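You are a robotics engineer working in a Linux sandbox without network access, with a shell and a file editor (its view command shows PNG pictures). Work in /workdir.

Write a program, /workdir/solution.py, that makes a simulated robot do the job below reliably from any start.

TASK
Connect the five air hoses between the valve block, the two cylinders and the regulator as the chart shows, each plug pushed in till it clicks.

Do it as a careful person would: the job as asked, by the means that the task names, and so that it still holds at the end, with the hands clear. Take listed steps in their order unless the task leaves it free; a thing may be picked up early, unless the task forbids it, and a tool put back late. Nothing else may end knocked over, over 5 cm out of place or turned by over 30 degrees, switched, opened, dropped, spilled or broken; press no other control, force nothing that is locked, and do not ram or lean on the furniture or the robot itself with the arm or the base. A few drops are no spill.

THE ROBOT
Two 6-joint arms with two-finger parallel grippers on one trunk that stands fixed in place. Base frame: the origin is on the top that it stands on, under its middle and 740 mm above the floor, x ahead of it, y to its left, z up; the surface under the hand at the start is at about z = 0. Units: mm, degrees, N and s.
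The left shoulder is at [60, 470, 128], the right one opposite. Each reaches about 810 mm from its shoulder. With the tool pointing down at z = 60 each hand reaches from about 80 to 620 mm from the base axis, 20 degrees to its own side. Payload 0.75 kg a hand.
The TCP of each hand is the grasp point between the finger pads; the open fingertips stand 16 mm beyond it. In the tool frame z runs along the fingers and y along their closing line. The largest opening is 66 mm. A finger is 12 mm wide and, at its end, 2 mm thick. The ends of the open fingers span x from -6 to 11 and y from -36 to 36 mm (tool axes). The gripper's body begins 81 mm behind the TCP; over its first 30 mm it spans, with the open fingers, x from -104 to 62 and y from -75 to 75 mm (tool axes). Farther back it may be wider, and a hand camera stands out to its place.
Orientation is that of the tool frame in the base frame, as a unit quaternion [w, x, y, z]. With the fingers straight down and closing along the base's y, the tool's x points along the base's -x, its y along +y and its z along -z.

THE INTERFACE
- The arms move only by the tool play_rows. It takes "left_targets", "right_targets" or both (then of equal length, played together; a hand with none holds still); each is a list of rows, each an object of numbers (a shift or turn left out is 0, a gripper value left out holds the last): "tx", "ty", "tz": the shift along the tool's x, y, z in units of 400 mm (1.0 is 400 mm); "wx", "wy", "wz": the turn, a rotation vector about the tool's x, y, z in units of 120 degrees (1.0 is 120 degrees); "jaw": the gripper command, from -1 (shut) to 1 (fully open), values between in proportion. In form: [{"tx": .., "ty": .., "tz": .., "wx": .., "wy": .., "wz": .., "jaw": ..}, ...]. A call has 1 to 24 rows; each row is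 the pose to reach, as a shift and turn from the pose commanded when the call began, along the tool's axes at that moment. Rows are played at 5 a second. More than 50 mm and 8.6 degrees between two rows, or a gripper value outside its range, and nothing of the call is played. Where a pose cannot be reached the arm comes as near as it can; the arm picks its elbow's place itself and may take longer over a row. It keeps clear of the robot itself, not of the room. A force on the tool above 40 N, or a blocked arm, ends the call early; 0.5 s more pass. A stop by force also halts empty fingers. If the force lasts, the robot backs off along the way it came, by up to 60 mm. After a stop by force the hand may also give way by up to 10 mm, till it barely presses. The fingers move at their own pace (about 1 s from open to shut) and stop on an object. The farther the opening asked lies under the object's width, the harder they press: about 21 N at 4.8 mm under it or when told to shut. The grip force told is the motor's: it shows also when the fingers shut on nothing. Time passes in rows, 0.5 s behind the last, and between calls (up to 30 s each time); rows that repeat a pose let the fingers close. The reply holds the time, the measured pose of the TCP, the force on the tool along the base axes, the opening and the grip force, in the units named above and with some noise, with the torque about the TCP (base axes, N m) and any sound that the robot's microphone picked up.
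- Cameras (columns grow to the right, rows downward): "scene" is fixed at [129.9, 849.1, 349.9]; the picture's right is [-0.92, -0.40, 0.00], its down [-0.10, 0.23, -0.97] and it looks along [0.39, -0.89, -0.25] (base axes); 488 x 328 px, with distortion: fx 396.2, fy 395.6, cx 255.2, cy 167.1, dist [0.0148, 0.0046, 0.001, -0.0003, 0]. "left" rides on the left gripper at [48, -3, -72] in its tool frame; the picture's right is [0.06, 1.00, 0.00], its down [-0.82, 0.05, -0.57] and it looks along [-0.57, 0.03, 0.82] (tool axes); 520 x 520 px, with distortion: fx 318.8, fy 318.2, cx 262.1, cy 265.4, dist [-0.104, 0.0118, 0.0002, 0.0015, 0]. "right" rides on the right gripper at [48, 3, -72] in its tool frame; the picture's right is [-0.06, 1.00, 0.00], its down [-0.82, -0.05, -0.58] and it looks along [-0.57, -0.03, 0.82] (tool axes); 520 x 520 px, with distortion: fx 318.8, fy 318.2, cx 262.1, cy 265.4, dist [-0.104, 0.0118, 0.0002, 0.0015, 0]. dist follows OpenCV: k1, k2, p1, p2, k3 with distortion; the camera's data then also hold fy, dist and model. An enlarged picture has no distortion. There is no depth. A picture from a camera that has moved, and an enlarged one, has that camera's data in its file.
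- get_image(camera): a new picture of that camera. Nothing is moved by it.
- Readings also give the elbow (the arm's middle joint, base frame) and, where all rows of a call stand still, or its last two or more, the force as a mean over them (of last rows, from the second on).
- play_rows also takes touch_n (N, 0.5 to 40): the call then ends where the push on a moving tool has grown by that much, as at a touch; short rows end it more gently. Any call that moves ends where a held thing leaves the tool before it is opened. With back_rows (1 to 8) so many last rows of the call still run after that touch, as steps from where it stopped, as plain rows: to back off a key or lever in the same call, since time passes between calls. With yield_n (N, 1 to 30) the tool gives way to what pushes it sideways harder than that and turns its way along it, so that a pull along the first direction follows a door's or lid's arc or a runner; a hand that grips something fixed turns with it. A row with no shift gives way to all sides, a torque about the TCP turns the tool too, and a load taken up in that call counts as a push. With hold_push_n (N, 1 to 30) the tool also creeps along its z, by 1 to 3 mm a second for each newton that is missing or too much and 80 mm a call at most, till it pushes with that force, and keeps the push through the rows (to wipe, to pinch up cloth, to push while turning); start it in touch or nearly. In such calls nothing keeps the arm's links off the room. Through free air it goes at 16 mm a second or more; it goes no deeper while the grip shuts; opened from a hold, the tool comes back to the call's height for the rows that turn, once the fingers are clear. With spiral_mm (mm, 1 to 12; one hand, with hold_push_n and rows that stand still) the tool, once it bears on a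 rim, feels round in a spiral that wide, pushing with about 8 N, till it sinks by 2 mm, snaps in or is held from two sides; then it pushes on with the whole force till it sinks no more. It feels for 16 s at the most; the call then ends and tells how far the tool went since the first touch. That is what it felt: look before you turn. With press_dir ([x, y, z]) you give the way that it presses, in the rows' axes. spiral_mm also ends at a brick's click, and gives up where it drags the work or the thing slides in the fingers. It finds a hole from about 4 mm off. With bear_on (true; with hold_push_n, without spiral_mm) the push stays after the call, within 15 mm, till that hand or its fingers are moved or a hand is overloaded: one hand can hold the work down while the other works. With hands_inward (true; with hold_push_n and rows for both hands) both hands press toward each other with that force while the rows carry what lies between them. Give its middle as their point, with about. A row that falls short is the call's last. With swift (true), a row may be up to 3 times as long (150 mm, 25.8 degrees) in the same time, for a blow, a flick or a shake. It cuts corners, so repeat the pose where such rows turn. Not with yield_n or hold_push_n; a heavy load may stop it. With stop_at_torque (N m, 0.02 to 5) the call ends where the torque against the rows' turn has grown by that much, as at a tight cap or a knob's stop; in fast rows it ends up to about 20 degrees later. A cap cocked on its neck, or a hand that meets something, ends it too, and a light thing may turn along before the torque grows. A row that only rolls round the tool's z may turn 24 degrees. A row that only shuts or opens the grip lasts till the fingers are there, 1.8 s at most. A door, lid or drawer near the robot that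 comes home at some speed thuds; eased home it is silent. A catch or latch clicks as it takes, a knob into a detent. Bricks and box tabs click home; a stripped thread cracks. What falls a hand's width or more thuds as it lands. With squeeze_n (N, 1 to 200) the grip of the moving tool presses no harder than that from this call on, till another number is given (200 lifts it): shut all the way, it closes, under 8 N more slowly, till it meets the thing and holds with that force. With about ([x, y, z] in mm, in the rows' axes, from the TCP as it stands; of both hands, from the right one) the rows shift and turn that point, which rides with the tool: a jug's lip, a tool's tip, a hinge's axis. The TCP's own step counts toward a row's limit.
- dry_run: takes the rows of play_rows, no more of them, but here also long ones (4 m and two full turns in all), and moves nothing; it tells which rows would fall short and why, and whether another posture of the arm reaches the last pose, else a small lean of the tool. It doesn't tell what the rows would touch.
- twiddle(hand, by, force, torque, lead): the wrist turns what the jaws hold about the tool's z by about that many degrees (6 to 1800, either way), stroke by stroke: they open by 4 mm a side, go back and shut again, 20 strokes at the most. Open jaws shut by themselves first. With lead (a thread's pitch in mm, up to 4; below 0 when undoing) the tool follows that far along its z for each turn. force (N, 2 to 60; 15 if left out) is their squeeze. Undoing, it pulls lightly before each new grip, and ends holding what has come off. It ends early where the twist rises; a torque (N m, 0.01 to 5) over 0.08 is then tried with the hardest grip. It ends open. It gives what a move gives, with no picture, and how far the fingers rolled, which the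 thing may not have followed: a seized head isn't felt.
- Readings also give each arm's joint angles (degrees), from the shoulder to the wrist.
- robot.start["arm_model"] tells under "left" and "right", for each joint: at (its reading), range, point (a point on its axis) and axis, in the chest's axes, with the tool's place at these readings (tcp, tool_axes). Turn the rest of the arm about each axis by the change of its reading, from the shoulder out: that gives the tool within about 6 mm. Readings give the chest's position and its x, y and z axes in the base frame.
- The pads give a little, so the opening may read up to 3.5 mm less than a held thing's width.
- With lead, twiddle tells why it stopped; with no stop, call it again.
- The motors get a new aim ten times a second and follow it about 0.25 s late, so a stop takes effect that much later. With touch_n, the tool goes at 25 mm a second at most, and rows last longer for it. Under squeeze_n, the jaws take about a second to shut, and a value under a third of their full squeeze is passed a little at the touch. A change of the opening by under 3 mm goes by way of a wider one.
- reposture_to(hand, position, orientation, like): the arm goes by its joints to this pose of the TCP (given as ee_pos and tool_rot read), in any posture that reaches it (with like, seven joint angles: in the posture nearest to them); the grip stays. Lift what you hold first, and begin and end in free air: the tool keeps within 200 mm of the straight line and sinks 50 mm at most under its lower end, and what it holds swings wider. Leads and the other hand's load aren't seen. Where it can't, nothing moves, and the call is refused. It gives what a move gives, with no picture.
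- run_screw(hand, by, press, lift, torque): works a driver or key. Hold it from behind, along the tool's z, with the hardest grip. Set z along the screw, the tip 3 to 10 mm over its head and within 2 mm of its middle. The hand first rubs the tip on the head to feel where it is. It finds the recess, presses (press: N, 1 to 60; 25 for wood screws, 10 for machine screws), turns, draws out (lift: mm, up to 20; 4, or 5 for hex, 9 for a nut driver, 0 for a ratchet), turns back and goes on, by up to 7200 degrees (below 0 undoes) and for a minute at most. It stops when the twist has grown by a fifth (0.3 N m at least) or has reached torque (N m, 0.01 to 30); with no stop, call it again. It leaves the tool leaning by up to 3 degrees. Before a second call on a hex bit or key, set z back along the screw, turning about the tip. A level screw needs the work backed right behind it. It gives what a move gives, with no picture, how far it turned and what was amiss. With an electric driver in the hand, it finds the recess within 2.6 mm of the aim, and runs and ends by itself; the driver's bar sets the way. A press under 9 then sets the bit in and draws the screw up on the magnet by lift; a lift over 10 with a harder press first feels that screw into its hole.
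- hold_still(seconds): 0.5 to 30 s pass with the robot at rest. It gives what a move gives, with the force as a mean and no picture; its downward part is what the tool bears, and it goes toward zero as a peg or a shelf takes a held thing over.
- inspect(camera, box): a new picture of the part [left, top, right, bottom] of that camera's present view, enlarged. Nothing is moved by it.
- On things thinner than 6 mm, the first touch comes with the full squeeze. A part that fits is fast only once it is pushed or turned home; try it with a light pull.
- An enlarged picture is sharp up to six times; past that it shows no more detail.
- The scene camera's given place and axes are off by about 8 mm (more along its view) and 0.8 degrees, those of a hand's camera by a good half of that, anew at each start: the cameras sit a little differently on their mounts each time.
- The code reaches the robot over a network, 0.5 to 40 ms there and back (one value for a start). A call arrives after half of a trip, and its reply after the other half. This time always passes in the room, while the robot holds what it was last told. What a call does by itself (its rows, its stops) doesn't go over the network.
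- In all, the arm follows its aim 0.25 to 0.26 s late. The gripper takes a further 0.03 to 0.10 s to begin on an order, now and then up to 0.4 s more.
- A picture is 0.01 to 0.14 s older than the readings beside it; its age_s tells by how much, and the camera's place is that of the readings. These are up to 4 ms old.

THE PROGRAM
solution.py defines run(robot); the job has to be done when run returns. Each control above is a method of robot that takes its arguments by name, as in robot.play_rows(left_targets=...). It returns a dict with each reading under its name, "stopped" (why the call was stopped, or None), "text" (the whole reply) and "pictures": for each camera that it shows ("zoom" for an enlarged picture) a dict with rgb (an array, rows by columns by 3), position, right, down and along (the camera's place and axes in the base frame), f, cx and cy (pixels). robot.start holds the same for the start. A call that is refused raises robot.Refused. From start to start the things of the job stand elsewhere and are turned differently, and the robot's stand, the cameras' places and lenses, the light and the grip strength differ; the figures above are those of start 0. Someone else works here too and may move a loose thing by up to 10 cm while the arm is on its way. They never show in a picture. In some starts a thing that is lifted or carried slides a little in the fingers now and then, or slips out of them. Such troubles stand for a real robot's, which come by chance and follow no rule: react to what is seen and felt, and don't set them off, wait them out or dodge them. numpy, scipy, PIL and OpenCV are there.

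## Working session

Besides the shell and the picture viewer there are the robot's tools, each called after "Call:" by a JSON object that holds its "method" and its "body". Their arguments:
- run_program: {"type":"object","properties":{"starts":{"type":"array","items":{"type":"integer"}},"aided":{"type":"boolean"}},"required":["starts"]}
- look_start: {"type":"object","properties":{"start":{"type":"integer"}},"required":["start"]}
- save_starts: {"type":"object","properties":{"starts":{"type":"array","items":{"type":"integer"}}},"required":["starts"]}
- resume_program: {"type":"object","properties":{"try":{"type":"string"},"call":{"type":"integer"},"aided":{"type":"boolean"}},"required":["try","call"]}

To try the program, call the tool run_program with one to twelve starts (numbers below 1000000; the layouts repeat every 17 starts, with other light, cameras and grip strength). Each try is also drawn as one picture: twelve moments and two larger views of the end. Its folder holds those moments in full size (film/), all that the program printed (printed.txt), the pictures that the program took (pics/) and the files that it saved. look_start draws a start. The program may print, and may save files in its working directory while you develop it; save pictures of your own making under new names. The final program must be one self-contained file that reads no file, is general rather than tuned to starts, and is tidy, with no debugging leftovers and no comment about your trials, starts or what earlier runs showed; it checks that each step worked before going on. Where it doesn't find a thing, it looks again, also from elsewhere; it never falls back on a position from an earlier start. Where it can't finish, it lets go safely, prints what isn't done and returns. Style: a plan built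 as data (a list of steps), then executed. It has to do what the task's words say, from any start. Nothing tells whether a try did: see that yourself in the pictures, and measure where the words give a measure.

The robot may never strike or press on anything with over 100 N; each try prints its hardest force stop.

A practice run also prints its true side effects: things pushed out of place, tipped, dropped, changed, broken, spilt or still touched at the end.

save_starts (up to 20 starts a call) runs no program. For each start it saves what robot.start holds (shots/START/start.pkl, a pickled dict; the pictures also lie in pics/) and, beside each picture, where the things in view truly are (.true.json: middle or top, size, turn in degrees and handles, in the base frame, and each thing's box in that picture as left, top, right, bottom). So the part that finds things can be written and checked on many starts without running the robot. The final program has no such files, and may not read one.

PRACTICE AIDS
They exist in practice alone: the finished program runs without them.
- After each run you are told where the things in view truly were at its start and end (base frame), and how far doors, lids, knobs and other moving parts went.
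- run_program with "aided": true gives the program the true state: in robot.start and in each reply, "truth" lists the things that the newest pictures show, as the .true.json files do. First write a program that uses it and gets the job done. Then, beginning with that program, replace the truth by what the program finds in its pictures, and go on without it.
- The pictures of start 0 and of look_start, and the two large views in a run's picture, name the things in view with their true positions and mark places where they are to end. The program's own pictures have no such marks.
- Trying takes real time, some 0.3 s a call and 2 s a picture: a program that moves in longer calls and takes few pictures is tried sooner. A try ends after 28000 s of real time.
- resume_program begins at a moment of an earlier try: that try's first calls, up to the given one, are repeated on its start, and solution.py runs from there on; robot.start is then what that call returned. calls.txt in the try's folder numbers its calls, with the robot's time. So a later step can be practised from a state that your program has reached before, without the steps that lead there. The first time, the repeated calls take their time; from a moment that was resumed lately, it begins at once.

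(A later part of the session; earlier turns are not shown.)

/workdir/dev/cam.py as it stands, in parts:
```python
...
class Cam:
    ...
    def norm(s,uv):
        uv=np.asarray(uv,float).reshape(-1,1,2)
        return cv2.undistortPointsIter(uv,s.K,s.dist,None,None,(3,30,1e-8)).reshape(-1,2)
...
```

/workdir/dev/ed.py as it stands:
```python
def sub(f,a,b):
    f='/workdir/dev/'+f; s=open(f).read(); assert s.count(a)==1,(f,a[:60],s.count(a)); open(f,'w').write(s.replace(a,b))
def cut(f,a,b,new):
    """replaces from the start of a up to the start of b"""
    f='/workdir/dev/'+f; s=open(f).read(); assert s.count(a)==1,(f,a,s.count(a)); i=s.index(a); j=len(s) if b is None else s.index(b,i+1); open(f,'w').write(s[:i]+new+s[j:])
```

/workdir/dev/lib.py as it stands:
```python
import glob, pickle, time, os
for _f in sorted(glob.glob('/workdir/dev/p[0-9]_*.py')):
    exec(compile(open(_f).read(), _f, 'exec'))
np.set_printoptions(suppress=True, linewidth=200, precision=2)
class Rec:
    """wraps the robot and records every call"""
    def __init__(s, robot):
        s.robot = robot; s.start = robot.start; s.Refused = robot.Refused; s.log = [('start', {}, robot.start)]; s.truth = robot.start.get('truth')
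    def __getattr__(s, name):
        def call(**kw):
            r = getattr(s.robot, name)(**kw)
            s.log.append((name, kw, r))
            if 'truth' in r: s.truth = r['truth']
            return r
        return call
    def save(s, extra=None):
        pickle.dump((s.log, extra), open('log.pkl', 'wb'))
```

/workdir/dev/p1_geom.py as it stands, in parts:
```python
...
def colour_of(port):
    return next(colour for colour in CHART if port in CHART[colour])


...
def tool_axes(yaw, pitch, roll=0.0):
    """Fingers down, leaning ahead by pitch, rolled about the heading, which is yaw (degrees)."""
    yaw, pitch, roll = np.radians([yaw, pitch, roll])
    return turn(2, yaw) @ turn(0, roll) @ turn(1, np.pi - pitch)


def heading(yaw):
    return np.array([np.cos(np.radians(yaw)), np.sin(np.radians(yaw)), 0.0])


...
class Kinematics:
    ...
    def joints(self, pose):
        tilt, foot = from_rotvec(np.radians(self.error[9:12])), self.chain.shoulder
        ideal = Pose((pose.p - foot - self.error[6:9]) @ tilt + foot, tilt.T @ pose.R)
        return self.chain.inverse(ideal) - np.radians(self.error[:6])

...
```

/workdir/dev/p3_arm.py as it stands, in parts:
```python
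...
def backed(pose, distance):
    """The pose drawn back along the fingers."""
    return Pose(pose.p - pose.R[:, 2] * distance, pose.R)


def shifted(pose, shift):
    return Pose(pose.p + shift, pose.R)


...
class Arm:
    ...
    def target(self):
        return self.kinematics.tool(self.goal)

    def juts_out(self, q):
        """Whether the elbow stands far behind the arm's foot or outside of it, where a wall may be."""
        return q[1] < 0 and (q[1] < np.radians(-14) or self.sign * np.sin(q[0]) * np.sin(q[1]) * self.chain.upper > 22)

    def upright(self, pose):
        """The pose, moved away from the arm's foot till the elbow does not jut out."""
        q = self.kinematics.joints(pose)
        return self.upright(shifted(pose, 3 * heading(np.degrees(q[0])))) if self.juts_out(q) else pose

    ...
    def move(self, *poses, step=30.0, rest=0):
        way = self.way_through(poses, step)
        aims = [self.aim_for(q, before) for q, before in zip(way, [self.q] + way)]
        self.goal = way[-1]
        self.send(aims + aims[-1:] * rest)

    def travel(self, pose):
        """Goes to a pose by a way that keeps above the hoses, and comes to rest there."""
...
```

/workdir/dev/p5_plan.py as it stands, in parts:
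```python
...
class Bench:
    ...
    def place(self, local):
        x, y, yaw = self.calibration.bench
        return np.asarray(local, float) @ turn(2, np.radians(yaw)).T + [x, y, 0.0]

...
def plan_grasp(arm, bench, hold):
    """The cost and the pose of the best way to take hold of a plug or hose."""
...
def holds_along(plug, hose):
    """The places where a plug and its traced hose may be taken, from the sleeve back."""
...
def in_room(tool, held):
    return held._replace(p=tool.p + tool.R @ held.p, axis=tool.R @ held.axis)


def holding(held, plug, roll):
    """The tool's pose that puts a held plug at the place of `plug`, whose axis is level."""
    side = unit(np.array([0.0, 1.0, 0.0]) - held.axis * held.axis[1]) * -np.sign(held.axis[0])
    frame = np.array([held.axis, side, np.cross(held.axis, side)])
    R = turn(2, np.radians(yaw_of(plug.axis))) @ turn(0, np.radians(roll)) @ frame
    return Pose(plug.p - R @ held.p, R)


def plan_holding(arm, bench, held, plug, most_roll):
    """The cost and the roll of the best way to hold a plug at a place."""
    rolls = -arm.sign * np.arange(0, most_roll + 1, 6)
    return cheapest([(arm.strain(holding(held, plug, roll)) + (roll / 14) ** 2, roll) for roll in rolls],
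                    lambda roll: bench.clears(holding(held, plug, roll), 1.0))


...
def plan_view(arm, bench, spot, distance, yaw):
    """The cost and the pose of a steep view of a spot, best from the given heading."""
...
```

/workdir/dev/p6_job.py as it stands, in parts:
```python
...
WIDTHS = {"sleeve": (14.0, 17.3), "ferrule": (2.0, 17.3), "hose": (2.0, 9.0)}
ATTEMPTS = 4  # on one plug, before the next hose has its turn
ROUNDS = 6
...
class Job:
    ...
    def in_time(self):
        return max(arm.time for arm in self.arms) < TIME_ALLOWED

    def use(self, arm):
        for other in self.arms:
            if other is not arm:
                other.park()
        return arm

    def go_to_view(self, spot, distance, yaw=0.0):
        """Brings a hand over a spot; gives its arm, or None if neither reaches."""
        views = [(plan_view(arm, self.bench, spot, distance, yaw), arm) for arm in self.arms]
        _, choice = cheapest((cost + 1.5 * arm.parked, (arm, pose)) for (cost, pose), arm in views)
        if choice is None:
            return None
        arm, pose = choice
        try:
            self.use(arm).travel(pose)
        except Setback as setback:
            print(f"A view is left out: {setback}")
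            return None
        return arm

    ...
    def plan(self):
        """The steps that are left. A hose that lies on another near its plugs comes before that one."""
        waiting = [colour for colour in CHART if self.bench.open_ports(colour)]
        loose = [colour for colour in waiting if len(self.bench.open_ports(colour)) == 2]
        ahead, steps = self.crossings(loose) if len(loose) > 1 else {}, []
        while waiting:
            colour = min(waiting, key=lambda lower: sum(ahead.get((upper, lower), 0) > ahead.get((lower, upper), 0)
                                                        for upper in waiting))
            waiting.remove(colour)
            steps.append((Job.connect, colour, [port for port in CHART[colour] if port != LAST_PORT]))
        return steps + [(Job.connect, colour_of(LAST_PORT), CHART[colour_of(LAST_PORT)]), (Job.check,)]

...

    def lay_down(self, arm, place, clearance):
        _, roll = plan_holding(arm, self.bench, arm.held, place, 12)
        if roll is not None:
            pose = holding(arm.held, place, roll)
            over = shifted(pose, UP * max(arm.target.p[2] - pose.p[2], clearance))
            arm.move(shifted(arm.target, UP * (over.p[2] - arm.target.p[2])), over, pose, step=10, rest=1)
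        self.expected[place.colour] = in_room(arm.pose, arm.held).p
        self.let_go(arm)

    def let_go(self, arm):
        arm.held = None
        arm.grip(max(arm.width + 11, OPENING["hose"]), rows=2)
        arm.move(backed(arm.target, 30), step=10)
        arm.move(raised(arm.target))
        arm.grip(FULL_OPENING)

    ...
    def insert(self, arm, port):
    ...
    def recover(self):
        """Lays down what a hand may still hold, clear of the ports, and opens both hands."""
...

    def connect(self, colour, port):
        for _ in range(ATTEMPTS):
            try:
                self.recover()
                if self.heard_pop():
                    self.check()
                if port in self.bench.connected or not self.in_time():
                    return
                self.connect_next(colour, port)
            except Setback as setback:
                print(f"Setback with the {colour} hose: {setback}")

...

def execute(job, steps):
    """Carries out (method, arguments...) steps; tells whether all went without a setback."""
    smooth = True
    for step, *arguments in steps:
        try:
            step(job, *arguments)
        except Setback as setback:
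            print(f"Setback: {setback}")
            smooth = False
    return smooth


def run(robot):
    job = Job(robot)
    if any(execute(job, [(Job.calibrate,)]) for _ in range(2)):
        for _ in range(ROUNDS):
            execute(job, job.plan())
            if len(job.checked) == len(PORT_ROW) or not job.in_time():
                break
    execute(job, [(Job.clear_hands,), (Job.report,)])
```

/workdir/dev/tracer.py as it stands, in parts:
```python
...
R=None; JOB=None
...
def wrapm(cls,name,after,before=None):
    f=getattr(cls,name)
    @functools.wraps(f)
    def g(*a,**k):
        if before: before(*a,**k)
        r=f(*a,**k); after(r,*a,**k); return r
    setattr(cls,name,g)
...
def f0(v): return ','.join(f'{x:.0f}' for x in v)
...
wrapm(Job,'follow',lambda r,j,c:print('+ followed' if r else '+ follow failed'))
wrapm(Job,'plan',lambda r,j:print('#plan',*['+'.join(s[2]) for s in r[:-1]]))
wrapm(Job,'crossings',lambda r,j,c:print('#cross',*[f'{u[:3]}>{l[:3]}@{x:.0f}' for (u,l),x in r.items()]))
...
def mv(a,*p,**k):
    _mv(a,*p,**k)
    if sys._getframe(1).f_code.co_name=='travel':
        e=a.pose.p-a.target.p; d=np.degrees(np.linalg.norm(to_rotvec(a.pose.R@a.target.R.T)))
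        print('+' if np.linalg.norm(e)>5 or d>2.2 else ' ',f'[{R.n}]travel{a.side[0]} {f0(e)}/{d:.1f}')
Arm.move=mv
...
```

```bash
cd /workdir/dev; python3 - <<'P'
from ed import *
sub('p6_job.py',"ATTEMPTS = 4  # on one plug, before the next hose has its turn","ATTEMPTS = 5  # for one port, before the next has its turn")
sub('p6_job.py',"""            steps.append((Job.connect, colour, [port for port in CHART[colour] if port != LAST_PORT]))
        return steps + [(Job.connect, colour_of(LAST_PORT), CHART[colour_of(LAST_PORT)]), (Job.check,)]""",
"""            steps += [(Job.connect, port) for port in CHART[colour] if port != LAST_PORT]
        return steps + [(Job.connect, LAST_PORT), (Job.check,), (Job.clear_hands,)]""")
sub('p6_job.py',"""    def connect(self, colour, port):
        for""","""    def connect(self, port):
        colour = colour_of(port)
        for""")
sub('p6_job.py',"""    def use(self, arm):""","""    def heard_pop(self):
        \"\"\"Whether a plug was heard to come out since the last check began.\"\"\"
        return any("pop" in arm.heard for arm in self.arms)

    def done(self):
        return len(self.checked) == len(PORT_ROW) and not self.heard_pop()

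    def use(self, arm):""")
sub('p6_job.py',"""        try:
            self.use(arm).travel(pose)
        except""","""        try:
            self.recover()
            self.use(arm).travel(pose)
        except""")
cut('p6_job.py',"    def lay_down(self","    def let_go","""    def lay_down(self, arm, place, clearance):
        _, roll = plan_holding(arm, self.bench, arm.held, place, 12)
        try:
            if roll is not None:
                pose = holding(arm.held, place, roll)
                over = shifted(pose, UP * max(arm.target.p[2] - pose.p[2], clearance))
                arm.move(shifted(arm.target, UP * (over.p[2] - arm.target.p[2])), over, pose, step=10, rest=1)
        finally:
            self.expected[place.colour] = in_room(arm.pose, arm.held).p
            self.let_go(arm)

""")
sub('p6_job.py',"""        self.recover()
        for arm in self.arms:
            arm.heard = ""
""","""        self.recover()
        if self.heard_pop():
            self.checked.clear()
        for arm in self.arms:
            arm.heard = ""
""")
cut('p6_job.py',"def execute(job",None,'''def execute(job, steps):
    """Carries out (method, arguments...) steps; tells whether all went without a setback."""
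    smooth = True
    for step, *arguments in steps:
        try:
            step(job, *arguments)
        except (Setback, np.linalg.LinAlgError) as setback:
            print(f"Setback: {setback}")
            smooth = False
    return smooth


def run(robot):
    job = Job(robot)
    try:
        if any(execute(job, [(Job.calibrate,)]) for _ in range(2)):
            for _ in range(ROUNDS):
                if job.in_time() and not job.done():
                    execute(job, job.plan())
    finally:
        execute(job, [(Job.clear_hands,), (Job.report,)])
''')
sub('tracer.py',"wrapm(Job,'plan',lambda r,j:print('#plan',*['+'.join(s[2]) for s in r[:-1]]))","wrapm(Job,'plan',lambda r,j:print('#plan',*[s[1] for s in r if len(s)>1]))\nwrapm(Job,'lift',lambda r,j,a,c:c and print('+ ~'))\nwrapm(Arm,'reset_aim',lambda r,a:print(f'+ [{R.n}]RESET {f0(a.pose.p-a.target.p)}'))")
sub('tracer.py',"print('+' if np.linalg.norm(e)>5 or d>2.2 else ' '","print('+' if np.linalg.norm(e)>10 or d>2.2 else ' '")
P
cat > build.sh <<'P'
#!/bin/bash
cat /workdir/dev/p[1-6]_*.py > ${1:-/workdir/dev/built.py}
python3 -c "import ast,sys; ast.parse(open('${1:-/workdir/dev/built.py}').read())" && wc -l ${1:-/workdir/dev/built.py}
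P
chmod +x build.sh; ./build.sh; sed -i 's/s c\[01\].\\d p(25|30|35))? OK/s c[01].\\d p(25|26|30|31|35))? ?(31:1[345].\\d )?OK/' tr.sh; grep -n "^ok=" tr.sh
python3 - <<'P'
import sys; sys.path.insert(0,'/workdir/dev')
from lib import *
start=pickle.load(open('/workdir/shots/15/start.pkl','rb'))
class Rb: pass
r=Rb(); r.start=start
j=Job(r); j.calibration.bench=np.array([508.9,48.2,0.5]); a=j.arms[1]
print(np.degrees(a.kinematics.joints(Pose(np.array([300.,-400,220]),tool_axes(0,0)))), a.juts_out(a.kinematics.joints(Pose(np.array([300.,-400,220]),tool_axes(0,0)))))
for x,y,yaw in [(313,-344,-29),(302,-303,-19),(280,-400,0),(250,-300,40),(238,-207,61),(163,-234,139),(448,-434,16)]:
    p=Plug('red',np.array([x,y,8.5]),heading(yaw)); h=holds_along(p,[])[0]
    c,pose=plan_grasp(a,j.bench,h); print(x,y,yaw,round(c,1),None if pose is None else (np.degrees(a.kinematics.joints(pose)).round(),(a.upright(backed(pose,70)).p-backed(pose,70).p).round()))
for y in range(300,-401,-140): print(y,[ (round(c,1),None if p is None else p.p.round()) for c,p in [plan_view(a,j.bench,j.bench.place([(-235,y,0)])[0],215.,0) for a in j.arms]])
P
```

```text
1725 /workdir/dev/built.py
26:ok=re.compile(r'^\[\d+\] \w+ [-\d,]+ [-\d,]+ >(\w+) ([LR]) (s c[01].\d p(25|26|30|31|35))? ?(31:1[345].\d )?OK$')
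[ 16.3   -9.36 101.3   -0.    88.07  16.3 ] False
313 -344 -29 0.0 (array([ 48.,  10., 132., -48.,  41., 114.]), array([0., 0., 0.]))
302 -303 -19 0.0 (array([ 55.,  11., 130., -48.,  40., 112.]), array([0., 0., 0.]))
280 -400 0 1.8 (array([ 35.,  -6., 146., -42.,  28.,  69.]), array([56., 54.,  0.]))
250 -300 40 3.1 (array([ 43.,  -3., 141.,  -2.,  21.,   5.]), array([48., 45.,  0.]))
238 -207 61 2.8 (array([ 54.,   8., 129.,   6.,  22., -12.]), array([4., 5., 0.]))
163 -234 139 0.3 (array([  42.,   11.,  130.,   40.,   50., -126.]), array([0., 0., 0.]))
448 -434 16 1.8 (array([ -1.,  19., 117.,  31.,  25., -43.]), array([0., 0., 0.]))
300 [(np.float64(0.6), array([295., 346., 215.])), (np.float64(14.0), array([192., 200., 138.]))]
160 [(np.float64(0.0), array([251., 206., 215.])), (np.float64(6.2), array([212., 100., 178.]))]
20 [(np.float64(0.0), array([252.,  66., 215.])), (np.float64(1.4), array([215.,  23., 203.]))]
-120 [(np.float64(1.5), array([216., -31., 203.])), (np.float64(0.0), array([253., -74., 215.]))]
-260 [(np.float64(6.3), array([ 215., -107.,  178.])), (np.float64(0.0), array([ 255., -214.,  215.]))]
-400 [(np.float64(14.9), array([ 198., -207.,  138.])), (np.float64(0.6), array([ 301., -354.,  215.]))]
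```

```bash
cd /workdir; ls dev; wc -l dev/p*.py; cat dev/build.sh; cat solution.py; ls runs | tail -20
```

```text
__pycache__
ba1.py
ba2.py
ba3.py
base0.py
build.sh
built.py
cal004.pkl
cam.py
e1.py
e2.py
e3.py
e4.py
e5.py
e6.py
e7.py
ed.py
feat.pkl
feat.py
feat2.pkl
kin.py
kin2.py
lib.py
mont.py
old
p1_geom.py
p2_calib.py
p3_arm.py
p4_plugs.py
p5_plan.py
p6_job.py
plot.py
prep004.py
show.py
stub.py
t1.py
t10.py
t2.py
t3.py
t4.py
t5.py
t6.py
t7.py
t8.py
t9.py
top.py
tr.sh
tracer.py
viz.py
  240 dev/p1_geom.py
  187 dev/p2_calib.py
  193 dev/p3_arm.py
  415 dev/p4_plugs.py
  206 dev/p5_plan.py
  484 dev/p6_job.py
   12 dev/plot.py
    9 dev/prep004.py
 1746 total
#!/bin/bash
cat /workdir/dev/p[1-6]_*.py > ${1:-/workdir/dev/built.py}
python3 -c "import ast,sys; ast.parse(open('${1:-/workdir/dev/built.py}').read())" && wc -l ${1:-/workdir/dev/built.py}
import sys; sys.path.insert(0,'/workdir/dev')
from tracer import run
014_start5
014_start6
014_start7
014_start8
014_start9
015_start15
016_start15
017_start15
018_start0
018_start1
018_start10
018_start15
018_start2
018_start3
018_start4
018_start5
018_start6
018_start7
018_start8
018_start9
```

```bash
cd /workdir; cat dev/p1_geom.py dev/p2_calib.py
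```

```text
"""Connects the five air hoses of the cylinder test bench as its chart shows."""
from collections import namedtuple
from itertools import combinations

import cv2
import numpy as np
from scipy.spatial.transform import Rotation

# ---------------------------------------------------------------- the things of the job (mm)

# The chart, in the usual order of work; each hose goes to its outer port first.
CHART = {"black": ("P1", "4"), "green": ("P2", "3"), "red": ("F1", "2"), "yellow": ("F2", "1"), "blue": ("OUT", "IN")}
LAST_PORT = "IN"  # its hose has to be laid across two others
# The ports stand in one row on the bench: each one's place along it, leftward from port 3.
PORT_ROW = {"F1": 270.0, "F2": 180.0, "1": 100.0, "2": 50.0, "3": 0.0, "4": -50.0,
            "IN": -100.0, "P1": -215.0, "P2": -315.0, "OUT": -400.0}
PORT_HEIGHT = 45.0
HOLE_WIDTH = 8.0
HOSE_LENGTH = 486.0  # from one plug's ferrule to the front of the other's sleeve

SIDES = {"left": 1.0, "right": -1.0}
UP = np.array([0.0, 0.0, 1.0])


def colour_of(port):
    return next(colour for colour in CHART if port in CHART[colour])


# ---------------------------------------------------------------- geometry

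Pose = namedtuple("Pose", "p R")


def unit(v):
    return v / np.linalg.norm(v, axis=-1, keepdims=True)


def turn(axis, angle):
    """Rotation matrices about the x, y or z axis (0, 1, 2) by angles in radians."""
    angle = np.asarray(angle, float)
    i, j = (axis + 1) % 3, (axis + 2) % 3
    R = np.zeros(angle.shape + (3, 3))
    R[..., axis, axis] = 1.0
    R[..., i, i] = R[..., j, j] = np.cos(angle)
    R[..., j, i] = np.sin(angle)
    R[..., i, j] = -R[..., j, i]
    return R


def from_rotvec(v):
    return cv2.Rodrigues(np.asarray(v, float))[0]


def to_rotvec(R):
    return Rotation.from_matrix(R).as_rotvec()


def tool_axes(yaw, pitch, roll=0.0):
    """Fingers down, leaning ahead by pitch, rolled about the heading, which is yaw (degrees)."""
    yaw, pitch, roll = np.radians([yaw, pitch, roll])
    return turn(2, yaw) @ turn(0, roll) @ turn(1, np.pi - pitch)


def heading(yaw):
    return np.array([np.cos(np.radians(yaw)), np.sin(np.radians(yaw)), 0.0])


def yaw_of(v):
    return float(np.degrees(np.arctan2(v[1], v[0])))


def wrap(degrees):
    return (degrees + 180.0) % 360.0 - 180.0


def blend(a, b, share):
    return Pose(a.p + (b.p - a.p) * share, a.R @ from_rotvec(to_rotvec(a.R.T @ b.R) * share))


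def robust_fit(residuals, x, step, rounds, priors=0, first_scale=30.0):
    """Gauss-Newton with outliers fading out; the first `priors` residuals always count fully."""
    x = np.array(x, float)
    for i in range(rounds):
        r = residuals(x)
        J = np.array([residuals(x + d) - r for d in np.eye(len(x)) * step]).T / step
        weight = 1.0 / (1.0 + (r / max(2.5, first_scale * 0.5 ** i)) ** 2)
        weight[:priors] = 1.0
        x -= np.linalg.solve(J.T @ (J * weight[:, None]), J.T @ (weight * r))
    return x


class Chain:
    """The ideal arm: a turning shoulder, two links in a plane and a ball wrist."""

    def __init__(self, start, side):
        model = start["arm_model"][side]
        points = np.array(model["point"])
        self.shoulder = points[1] + np.array(start["chest position"])
        self.upper = np.linalg.norm(points[3] - points[1])
        self.fore = np.linalg.norm(points[5] - points[3])
        self.hand = np.linalg.norm(np.array(model["tcp"]) - points[5])

    def forward(self, q):
        upper = turn(2, q[..., 0]) @ turn(1, q[..., 1])
        fore = upper @ turn(1, q[..., 2])
        R = fore @ turn(2, q[..., 3]) @ turn(1, q[..., 4]) @ turn(2, q[..., 5])
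        reach = upper[..., 2] * self.upper + fore[..., 2] * self.fore + R[..., 2] * self.hand
        return Pose(self.shoulder + reach, R)

    def inverse(self, pose):
        """Joint angles for a pose; out of reach, those of the arm stretched toward it."""
        wrist = pose.p - pose.R[:, 2] * self.hand - self.shoulder
        span, a, b = np.linalg.norm(wrist), self.upper, self.fore
        swing = np.arctan2(wrist[1], wrist[0])
        elbow = np.arccos(np.clip((span ** 2 - a * a - b * b) / (2 * a * b), -1, 1))
        lean = np.arccos(wrist[2] / span) - np.arctan2(b * np.sin(elbow), a + b * np.cos(elbow))
        W = (turn(2, swing) @ turn(1, lean + elbow)).T @ pose.R
        return np.array([swing, lean, elbow, np.arctan2(W[1, 2], W[0, 2]),
                         np.arccos(np.clip(W[2, 2], -1, 1)), np.arctan2(W[2, 1], -W[2, 0])])

    def jacobian(self, q):
        swung = turn(2, q[0])
        upper = swung @ turn(1, q[1])
        fore = upper @ turn(1, q[2])
        rolled = fore @ turn(2, q[3])
        hand = rolled @ turn(1, q[4])
        elbow = upper[:, 2] * self.upper
        wrist = elbow + fore[:, 2] * self.fore
        axes = np.array([UP, swung[:, 1], swung[:, 1], fore[:, 2], rolled[:, 1], hand[:, 2]])
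        points = np.array([0 * UP, 0 * UP, elbow, wrist, wrist, wrist])
        return np.vstack([np.cross(axes, wrist + hand[:, 2] * self.hand - points).T, axes.T])


def given_camera_pose(picture):
    u, _, vt = np.linalg.svd(np.array([picture[k] for k in ("right", "down", "along")], float).T)
    return Pose(np.array(picture["position"], float), u @ vt)


def read_pose(reply, side):
    w, x, y, z = reply[side + "_tool_rot"]
    return Pose(np.array(reply[side + "_ee_pos"], float), Rotation.from_quat([x, y, z, w]).as_matrix())


class Kinematics:
    """Maps the motors' angles to where the tool and its camera truly are.

    `error` holds the joints' zero errors, the shift and tilt of the arm's foot, and the shift
    and tilt of the camera on its mount (mm and degrees); SPREAD is how large they may be.
    """
    SPREAD = np.array([0.8, 0.8, 0.8, 3.0, 3.0, 3.0] + [6.0, 4.0, 3.0] + [0.4] * 3 + [5.0] * 3 + [0.5] * 3)

    def __init__(self, start, side):
        self.chain = Chain(start, side)
        tool, camera = read_pose(start, side), given_camera_pose(start["pictures"][side])
        self.mount = Pose(tool.R.T @ (camera.p - tool.p), tool.R.T @ camera.R)
        self.error = np.zeros(18)

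    def tool(self, q, error=None):
        error = self.error if error is None else error
        p, R = self.chain.forward(q + np.radians(error[:6]))
        tilt, foot = from_rotvec(np.radians(error[9:12])), self.chain.shoulder
        return Pose((p - foot) @ tilt.T + foot + error[6:9], tilt @ R)

    def joints(self, pose):
        tilt, foot = from_rotvec(np.radians(self.error[9:12])), self.chain.shoulder
        ideal = Pose((pose.p - foot - self.error[6:9]) @ tilt + foot, tilt.T @ pose.R)
        return self.chain.inverse(ideal) - np.radians(self.error[:6])

    def camera_on_tool(self, error=None):
        error = self.error if error is None else error
        return Pose(self.mount.p + error[12:15], from_rotvec(np.radians(error[15:])) @ self.mount.R)

    def camera(self, q, error=None):
        tool, mount = self.tool(q, error), self.camera_on_tool(error)
        return Pose(tool.p + tool.R @ mount.p, tool.R @ mount.R)

    def joints_of_picture(self, picture):
        camera = given_camera_pose(picture)
        R = camera.R @ self.mount.R.T
        return self.chain.inverse(Pose(camera.p - R @ self.mount.p, R))


class View:
    """A hand camera's picture, placed in the room by the arm's present calibration."""

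    def __init__(self, picture, kinematics):
        self.rgb = picture["rgb"]
        self.kinematics = kinematics
        self.q = kinematics.joints_of_picture(picture)
        self.focal = np.array([picture["f"], picture.get("fy", picture["f"])], float)
        self.centre = np.array([picture["cx"], picture["cy"]], float)
        self.dist = np.array(picture.get("dist", np.zeros(5)), float)
        self.place()

    def place(self):
        self.pose = self.kinematics.camera(self.q)
        self.tool = self.kinematics.tool(self.q)

    def distorted(self, n):
        k1, k2, p1, p2, k3 = self.dist
        x, y = n[..., 0], n[..., 1]
        r2 = np.minimum(x * x + y * y, 2.5)
        radial = 1 + r2 * (k1 + r2 * (k2 + r2 * k3))
        return np.stack([x * radial + 2 * p1 * x * y + p2 * (r2 + 2 * x * x),
                         y * radial + p1 * (r2 + 2 * y * y) + 2 * p2 * x * y], -1)

    def slopes(self, pixels):
        """The undistorted x/z and y/z of the pixels' rays, in the camera's own axes."""
        seen = (np.asarray(pixels, float) - self.centre) / self.focal
        n = seen.copy()
        for _ in range(12):
            n += seen - self.distorted(n)
        return n

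    def rays(self, pixels):
        n = self.slopes(pixels)
        return np.concatenate([n, np.ones(n.shape[:-1] + (1,))], -1) @ self.pose.R.T

    def on_level(self, pixels, z):
        rays = self.rays(pixels)
        return self.pose.p + rays * ((z - self.pose.p[2]) / np.minimum(rays[..., 2:], -1e-3))

    def depth(self, points):
        return (points - self.pose.p) @ self.pose.R[:, 2]

    def project(self, points):
        X = (points - self.pose.p) @ self.pose.R
        return self.distorted(X[..., :2] / np.maximum(X[..., 2:], 1.0)) * self.focal + self.centre

    def contains(self, pixels, margin=1.0):
        size = np.array(self.rgb.shape[1::-1])
        return np.all((pixels >= margin) & (pixels <= size - 1 - margin), axis=-1)


def sample(image, pixels):
    """The image's values at sub-pixel places; not-a-number outside it."""
    flat = pixels.reshape(-1, 2).astype(np.float32)
    padded = np.concatenate([flat, np.zeros((1024 - len(flat) % 1024, 2), np.float32)]).reshape(-1, 1024, 2)
    values = cv2.remap(image, padded, None, cv2.INTER_LINEAR, borderValue=[np.nan] * 3)
    return values.reshape(padded.size // 2, -1)[:len(flat)].reshape(pixels.shape[:-1] + image.shape[2:])


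# ---------------------------------------------------------------- ports and calibration

Hole = namedtuple("Hole", "pixel width")


def find_holes(rgb):
    """The ports' holes: dark ellipses inside a ring of brass."""
    image = rgb.astype(np.float32)
    red, green, blue = image.transpose(2, 0, 1)
    brass = ((red + green) / 2 - blue > 0.33 * (image.mean(2) + 15)) & (green > 0.55 * red) & (green < 1.1 * red)
    holes = []
    for level in (30, 40, 50, 65, 85, 110):
        count, labels, stats, centres = cv2.connectedComponentsWithStats((red < level).astype(np.uint8), connectivity=4)
        for i in range(1, count):
            x, y, w, h, area = stats[i]
            pad = int(max(3, 0.6 * max(w, h)))
            if not 8 <= area <= 20000 or area < 0.55 * w * h or max(w, h) > 3 * min(w, h):
                continue
            if min(x, y) < pad or x + w + pad > red.shape[1] or y + h + pad > red.shape[0]:
                continue
            if any(np.linalg.norm(centres[i] - hole.pixel) < hole.width for hole in holes):
                continue
            box = np.s_[y - pad:y + h + pad, x - pad:x + w + pad]
            hole = measure_hole(labels[box] == i, red[box], brass[box])
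            if hole:
                holes.append(Hole(hole.pixel + [x - pad, y - pad], hole.width))
    return holes


def measure_hole(blob, red, brass):
    grid = np.dstack(np.indices(blob.shape)[::-1]).astype(float)
    offset = grid - grid[blob].mean(0)
    spread = np.cov(grid[blob].T) + np.eye(2) / 12
    radius = np.sqrt(np.einsum("...i,ij,...j", offset, np.linalg.inv(spread), offset)) / 2
    core, ring = radius < 0.6, (radius > 1.45) & (radius < 1.9)
    if ring.sum() < 5 or not core.any() or brass[ring].mean() < 0.85 or brass[core].mean() > 0.5:
        return None
    dark, light = np.median(red[core]), np.median(red[ring])
    if (blob != (radius < 1)).sum() > 0.12 * blob.sum() + 3 or light < 1.5 * dark:
        return None
    weight = (np.clip((light - red) / (light - dark) * 2 - 0.5, 0, 1) * (radius < 1.5)).ravel()
    points = grid.reshape(-1, 2)
    spread = np.cov(points.T, aweights=weight, bias=True)
    return Hole(weight @ points / weight.sum(), 4 * np.sqrt(np.linalg.eigvalsh(spread)[1]))


def port_places(bench):
    x, y, yaw = bench
    return np.array([x, y, PORT_HEIGHT]) + np.outer(list(PORT_ROW.values()), heading(yaw + 90))


FINGER_CORNERS = np.array([[8.2, 33.3, 16.1], [8.2, -33.3, 16.1]])  # of the open fingertips, tool frame


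def find_finger_corners(views):
    """Rays (slopes) to the open fingertips' near corners; the fingers stay dark in every view."""
    light = np.percentile([view.rgb.max(2) for view in views], 75, axis=0).astype(np.float32)
    view = views[0]
    mount = view.kinematics.mount
    corners = []
    for corner in FINGER_CORNERS:
        X = (corner - mount.p) @ mount.R
        u, v = (view.distorted(X[:2] / X[2]) * view.focal + view.centre).astype(int)
        left, top = max(u - 75, 0), v - 70
        patch = cv2.resize(light[top:v + 70, left:u + 75], None, fx=4, fy=4, interpolation=cv2.INTER_CUBIC)
        dark = (patch < np.percentile(patch, [2, 70]).mean()).astype(np.uint8)
        _, labels, stats, _ = cv2.connectedComponentsWithStats(dark)
        finger = np.argwhere(labels == 1 + stats[1:, cv2.CC_STAT_AREA].argmax())[:, ::-1]
        tip = finger[(finger @ [0.7 * np.sign(corner[1]), 1.0]).argmin()]
        corners.append(view.slopes((tip + 0.5) / 4 - 0.5 + [left, top]))
    return np.array(corners)


class Calibration:
    """Fits the bench's place and both arms' errors to all sightings of holes and fingertips."""

    def __init__(self, kinematics):
        self.kinematics = kinematics
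        self.bench = None
        self.sightings = {side: [] for side in kinematics}  # (joint angles, slopes, port number)
        self.fingers = {}

    def port(self, name):
        return port_places(self.bench)[list(PORT_ROW).index(name)]

    def misses(self, side, bench, error):
        """How far (mm) each sighting's ray passes from its port."""
        q, slopes, ports = (np.array(column) for column in zip(*self.sightings[side]))
        camera = self.kinematics[side].camera(q, error)
        X = np.einsum("ni,nij->nj", port_places(bench)[ports] - camera.p, camera.R)
        return X[:, :2] - slopes * X[:, 2:]

    def fit(self, rounds=3, first_scale=5.0):
        sides = [side for side in self.kinematics if self.sightings[side]]

        def residuals(x):
            errors = x[3:].reshape(-1, 18)
            parts = [(x[:3] - self.bench) / 100, (errors / Kinematics.SPREAD).ravel()]
            for side, error in zip(sides, errors):
                parts.append(self.misses(side, x[:3], error).ravel() / 0.15)
                mount = self.kinematics[side].camera_on_tool(error)
                X = (FINGER_CORNERS - mount.p) @ mount.R
                parts.append((X[:, :2] - self.fingers[side] * X[:, 2:]).ravel() / 0.3)
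            return np.concatenate(parts)

        x = np.concatenate([self.bench] + [self.kinematics[side].error for side in sides])
        x = robust_fit(residuals, x, 1e-3, rounds, len(x), first_scale)
        self.bench = x[:3]
        for side, error in zip(sides, x[3:].reshape(-1, 18)):
            self.kinematics[side].error = error

    def match(self, side, view, holes, tolerance):
        """Adds the holes of a view that lie within `tolerance` of a port; returns their names."""
        view.place()
        places, found = port_places(self.bench), []
        for hole in holes:
            apart = places - hole_place(view, hole)
            along = apart @ unit(view.rays(hole.pixel))
            miss = np.sqrt(np.maximum(np.sum(apart ** 2, 1) - along ** 2, 0))
            miss[np.abs(along) > tolerance + 0.15 * view.depth(places)] = np.inf
            if miss.min() < tolerance:
                self.sightings[side].append((view.q, view.slopes(hole.pixel), miss.argmin()))
                found.append(list(PORT_ROW)[miss.argmin()])
        return found

    def begin(self, views):
        """Finds the bench in each hand's first views; returns the share of holes that it explains."""
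        for side, own in views.items():
            self.fingers[side] = find_finger_corners(own)
        holes = {side: [find_holes(view.rgb) for view in own] for side, own in views.items()}
        benches = [self.begin_side(side, views[side], holes[side]) for side in views]
        if any(bench is None for bench in benches):
            return 0.0
        self.bench = np.mean(benches, axis=0)
        self.fit(8, 200.0)
        shares = []
        for side in views:
            good = np.linalg.norm(self.misses(side, self.bench, None), axis=1) < 1.0
            shares.append(good.sum() / sum(map(len, holes[side])))
        return min(shares)

    def begin_side(self, side, views, holes):
        """Tries each way in which one hand's holes could be the row of ports and keeps the best."""
        self.kinematics[side].error = np.zeros(18)
        for view in views:
            view.place()
        points = np.array([hole_place(view, hole) for view, seen in zip(views, holes) for hole in seen])
        if len(points) < 12:
            return None
        row = np.array(list(PORT_ROW.values()))
        slope = np.median([(a[0] - b[0]) / (a[1] - b[1]) for a in points for b in points if a[1] > b[1] + 80] or [0])
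        shifts = np.arange(points[:, 1].min() - row.max(), points[:, 1].max() - row.min(), 2.0)
        apart = np.abs(points[:, 1, None, None] - shifts[:, None] - row).min(2)
        votes = np.exp(-(apart / 12) ** 2).sum(0)
        trials = []
        for _ in range(3):
            y = shifts[votes.argmax()]
            votes[np.abs(shifts - y) < 25] = -1
            trial = Calibration({side: self.kinematics[side]})
            trial.fingers = self.fingers
            trial.kinematics[side].error = np.zeros(18)
            trial.bench = np.array([np.median(points[:, 0] - slope * (points[:, 1] - y)), y, -np.degrees(slope)])
            trials.append((trial.settle(side, views, holes), trial.bench, trial.sightings[side],
                           trial.kinematics[side].error))
        _, bench, sightings, self.kinematics[side].error = max(trials, key=lambda trial: trial[0])
        self.sightings[side] = sightings
        return bench

    def settle(self, side, views, holes):
        """Matches and fits in turn; returns how many holes then agree."""
        for tolerance in (40.0, 12.0, 3.0):
            self.sightings[side] = []
            for view, seen in zip(views, holes):
                self.match(side, view, seen, tolerance)
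            if len(self.sightings[side]) < 6:
                return 0
            self.fit(7, 8 * tolerance)
        return int(np.sum(np.linalg.norm(self.misses(side, self.bench, None), axis=1) < 0.6))


def hole_place(view, hole):
    """Where a hole is, judged by its size in the picture."""
    half = unit(np.array([1.0, 0.0])) * hole.width / 2
    width = np.linalg.norm(view.slopes(hole.pixel + half) - view.slopes(hole.pixel - half))
    return view.pose.p + view.rays(hole.pixel) * HOLE_WIDTH / width
```

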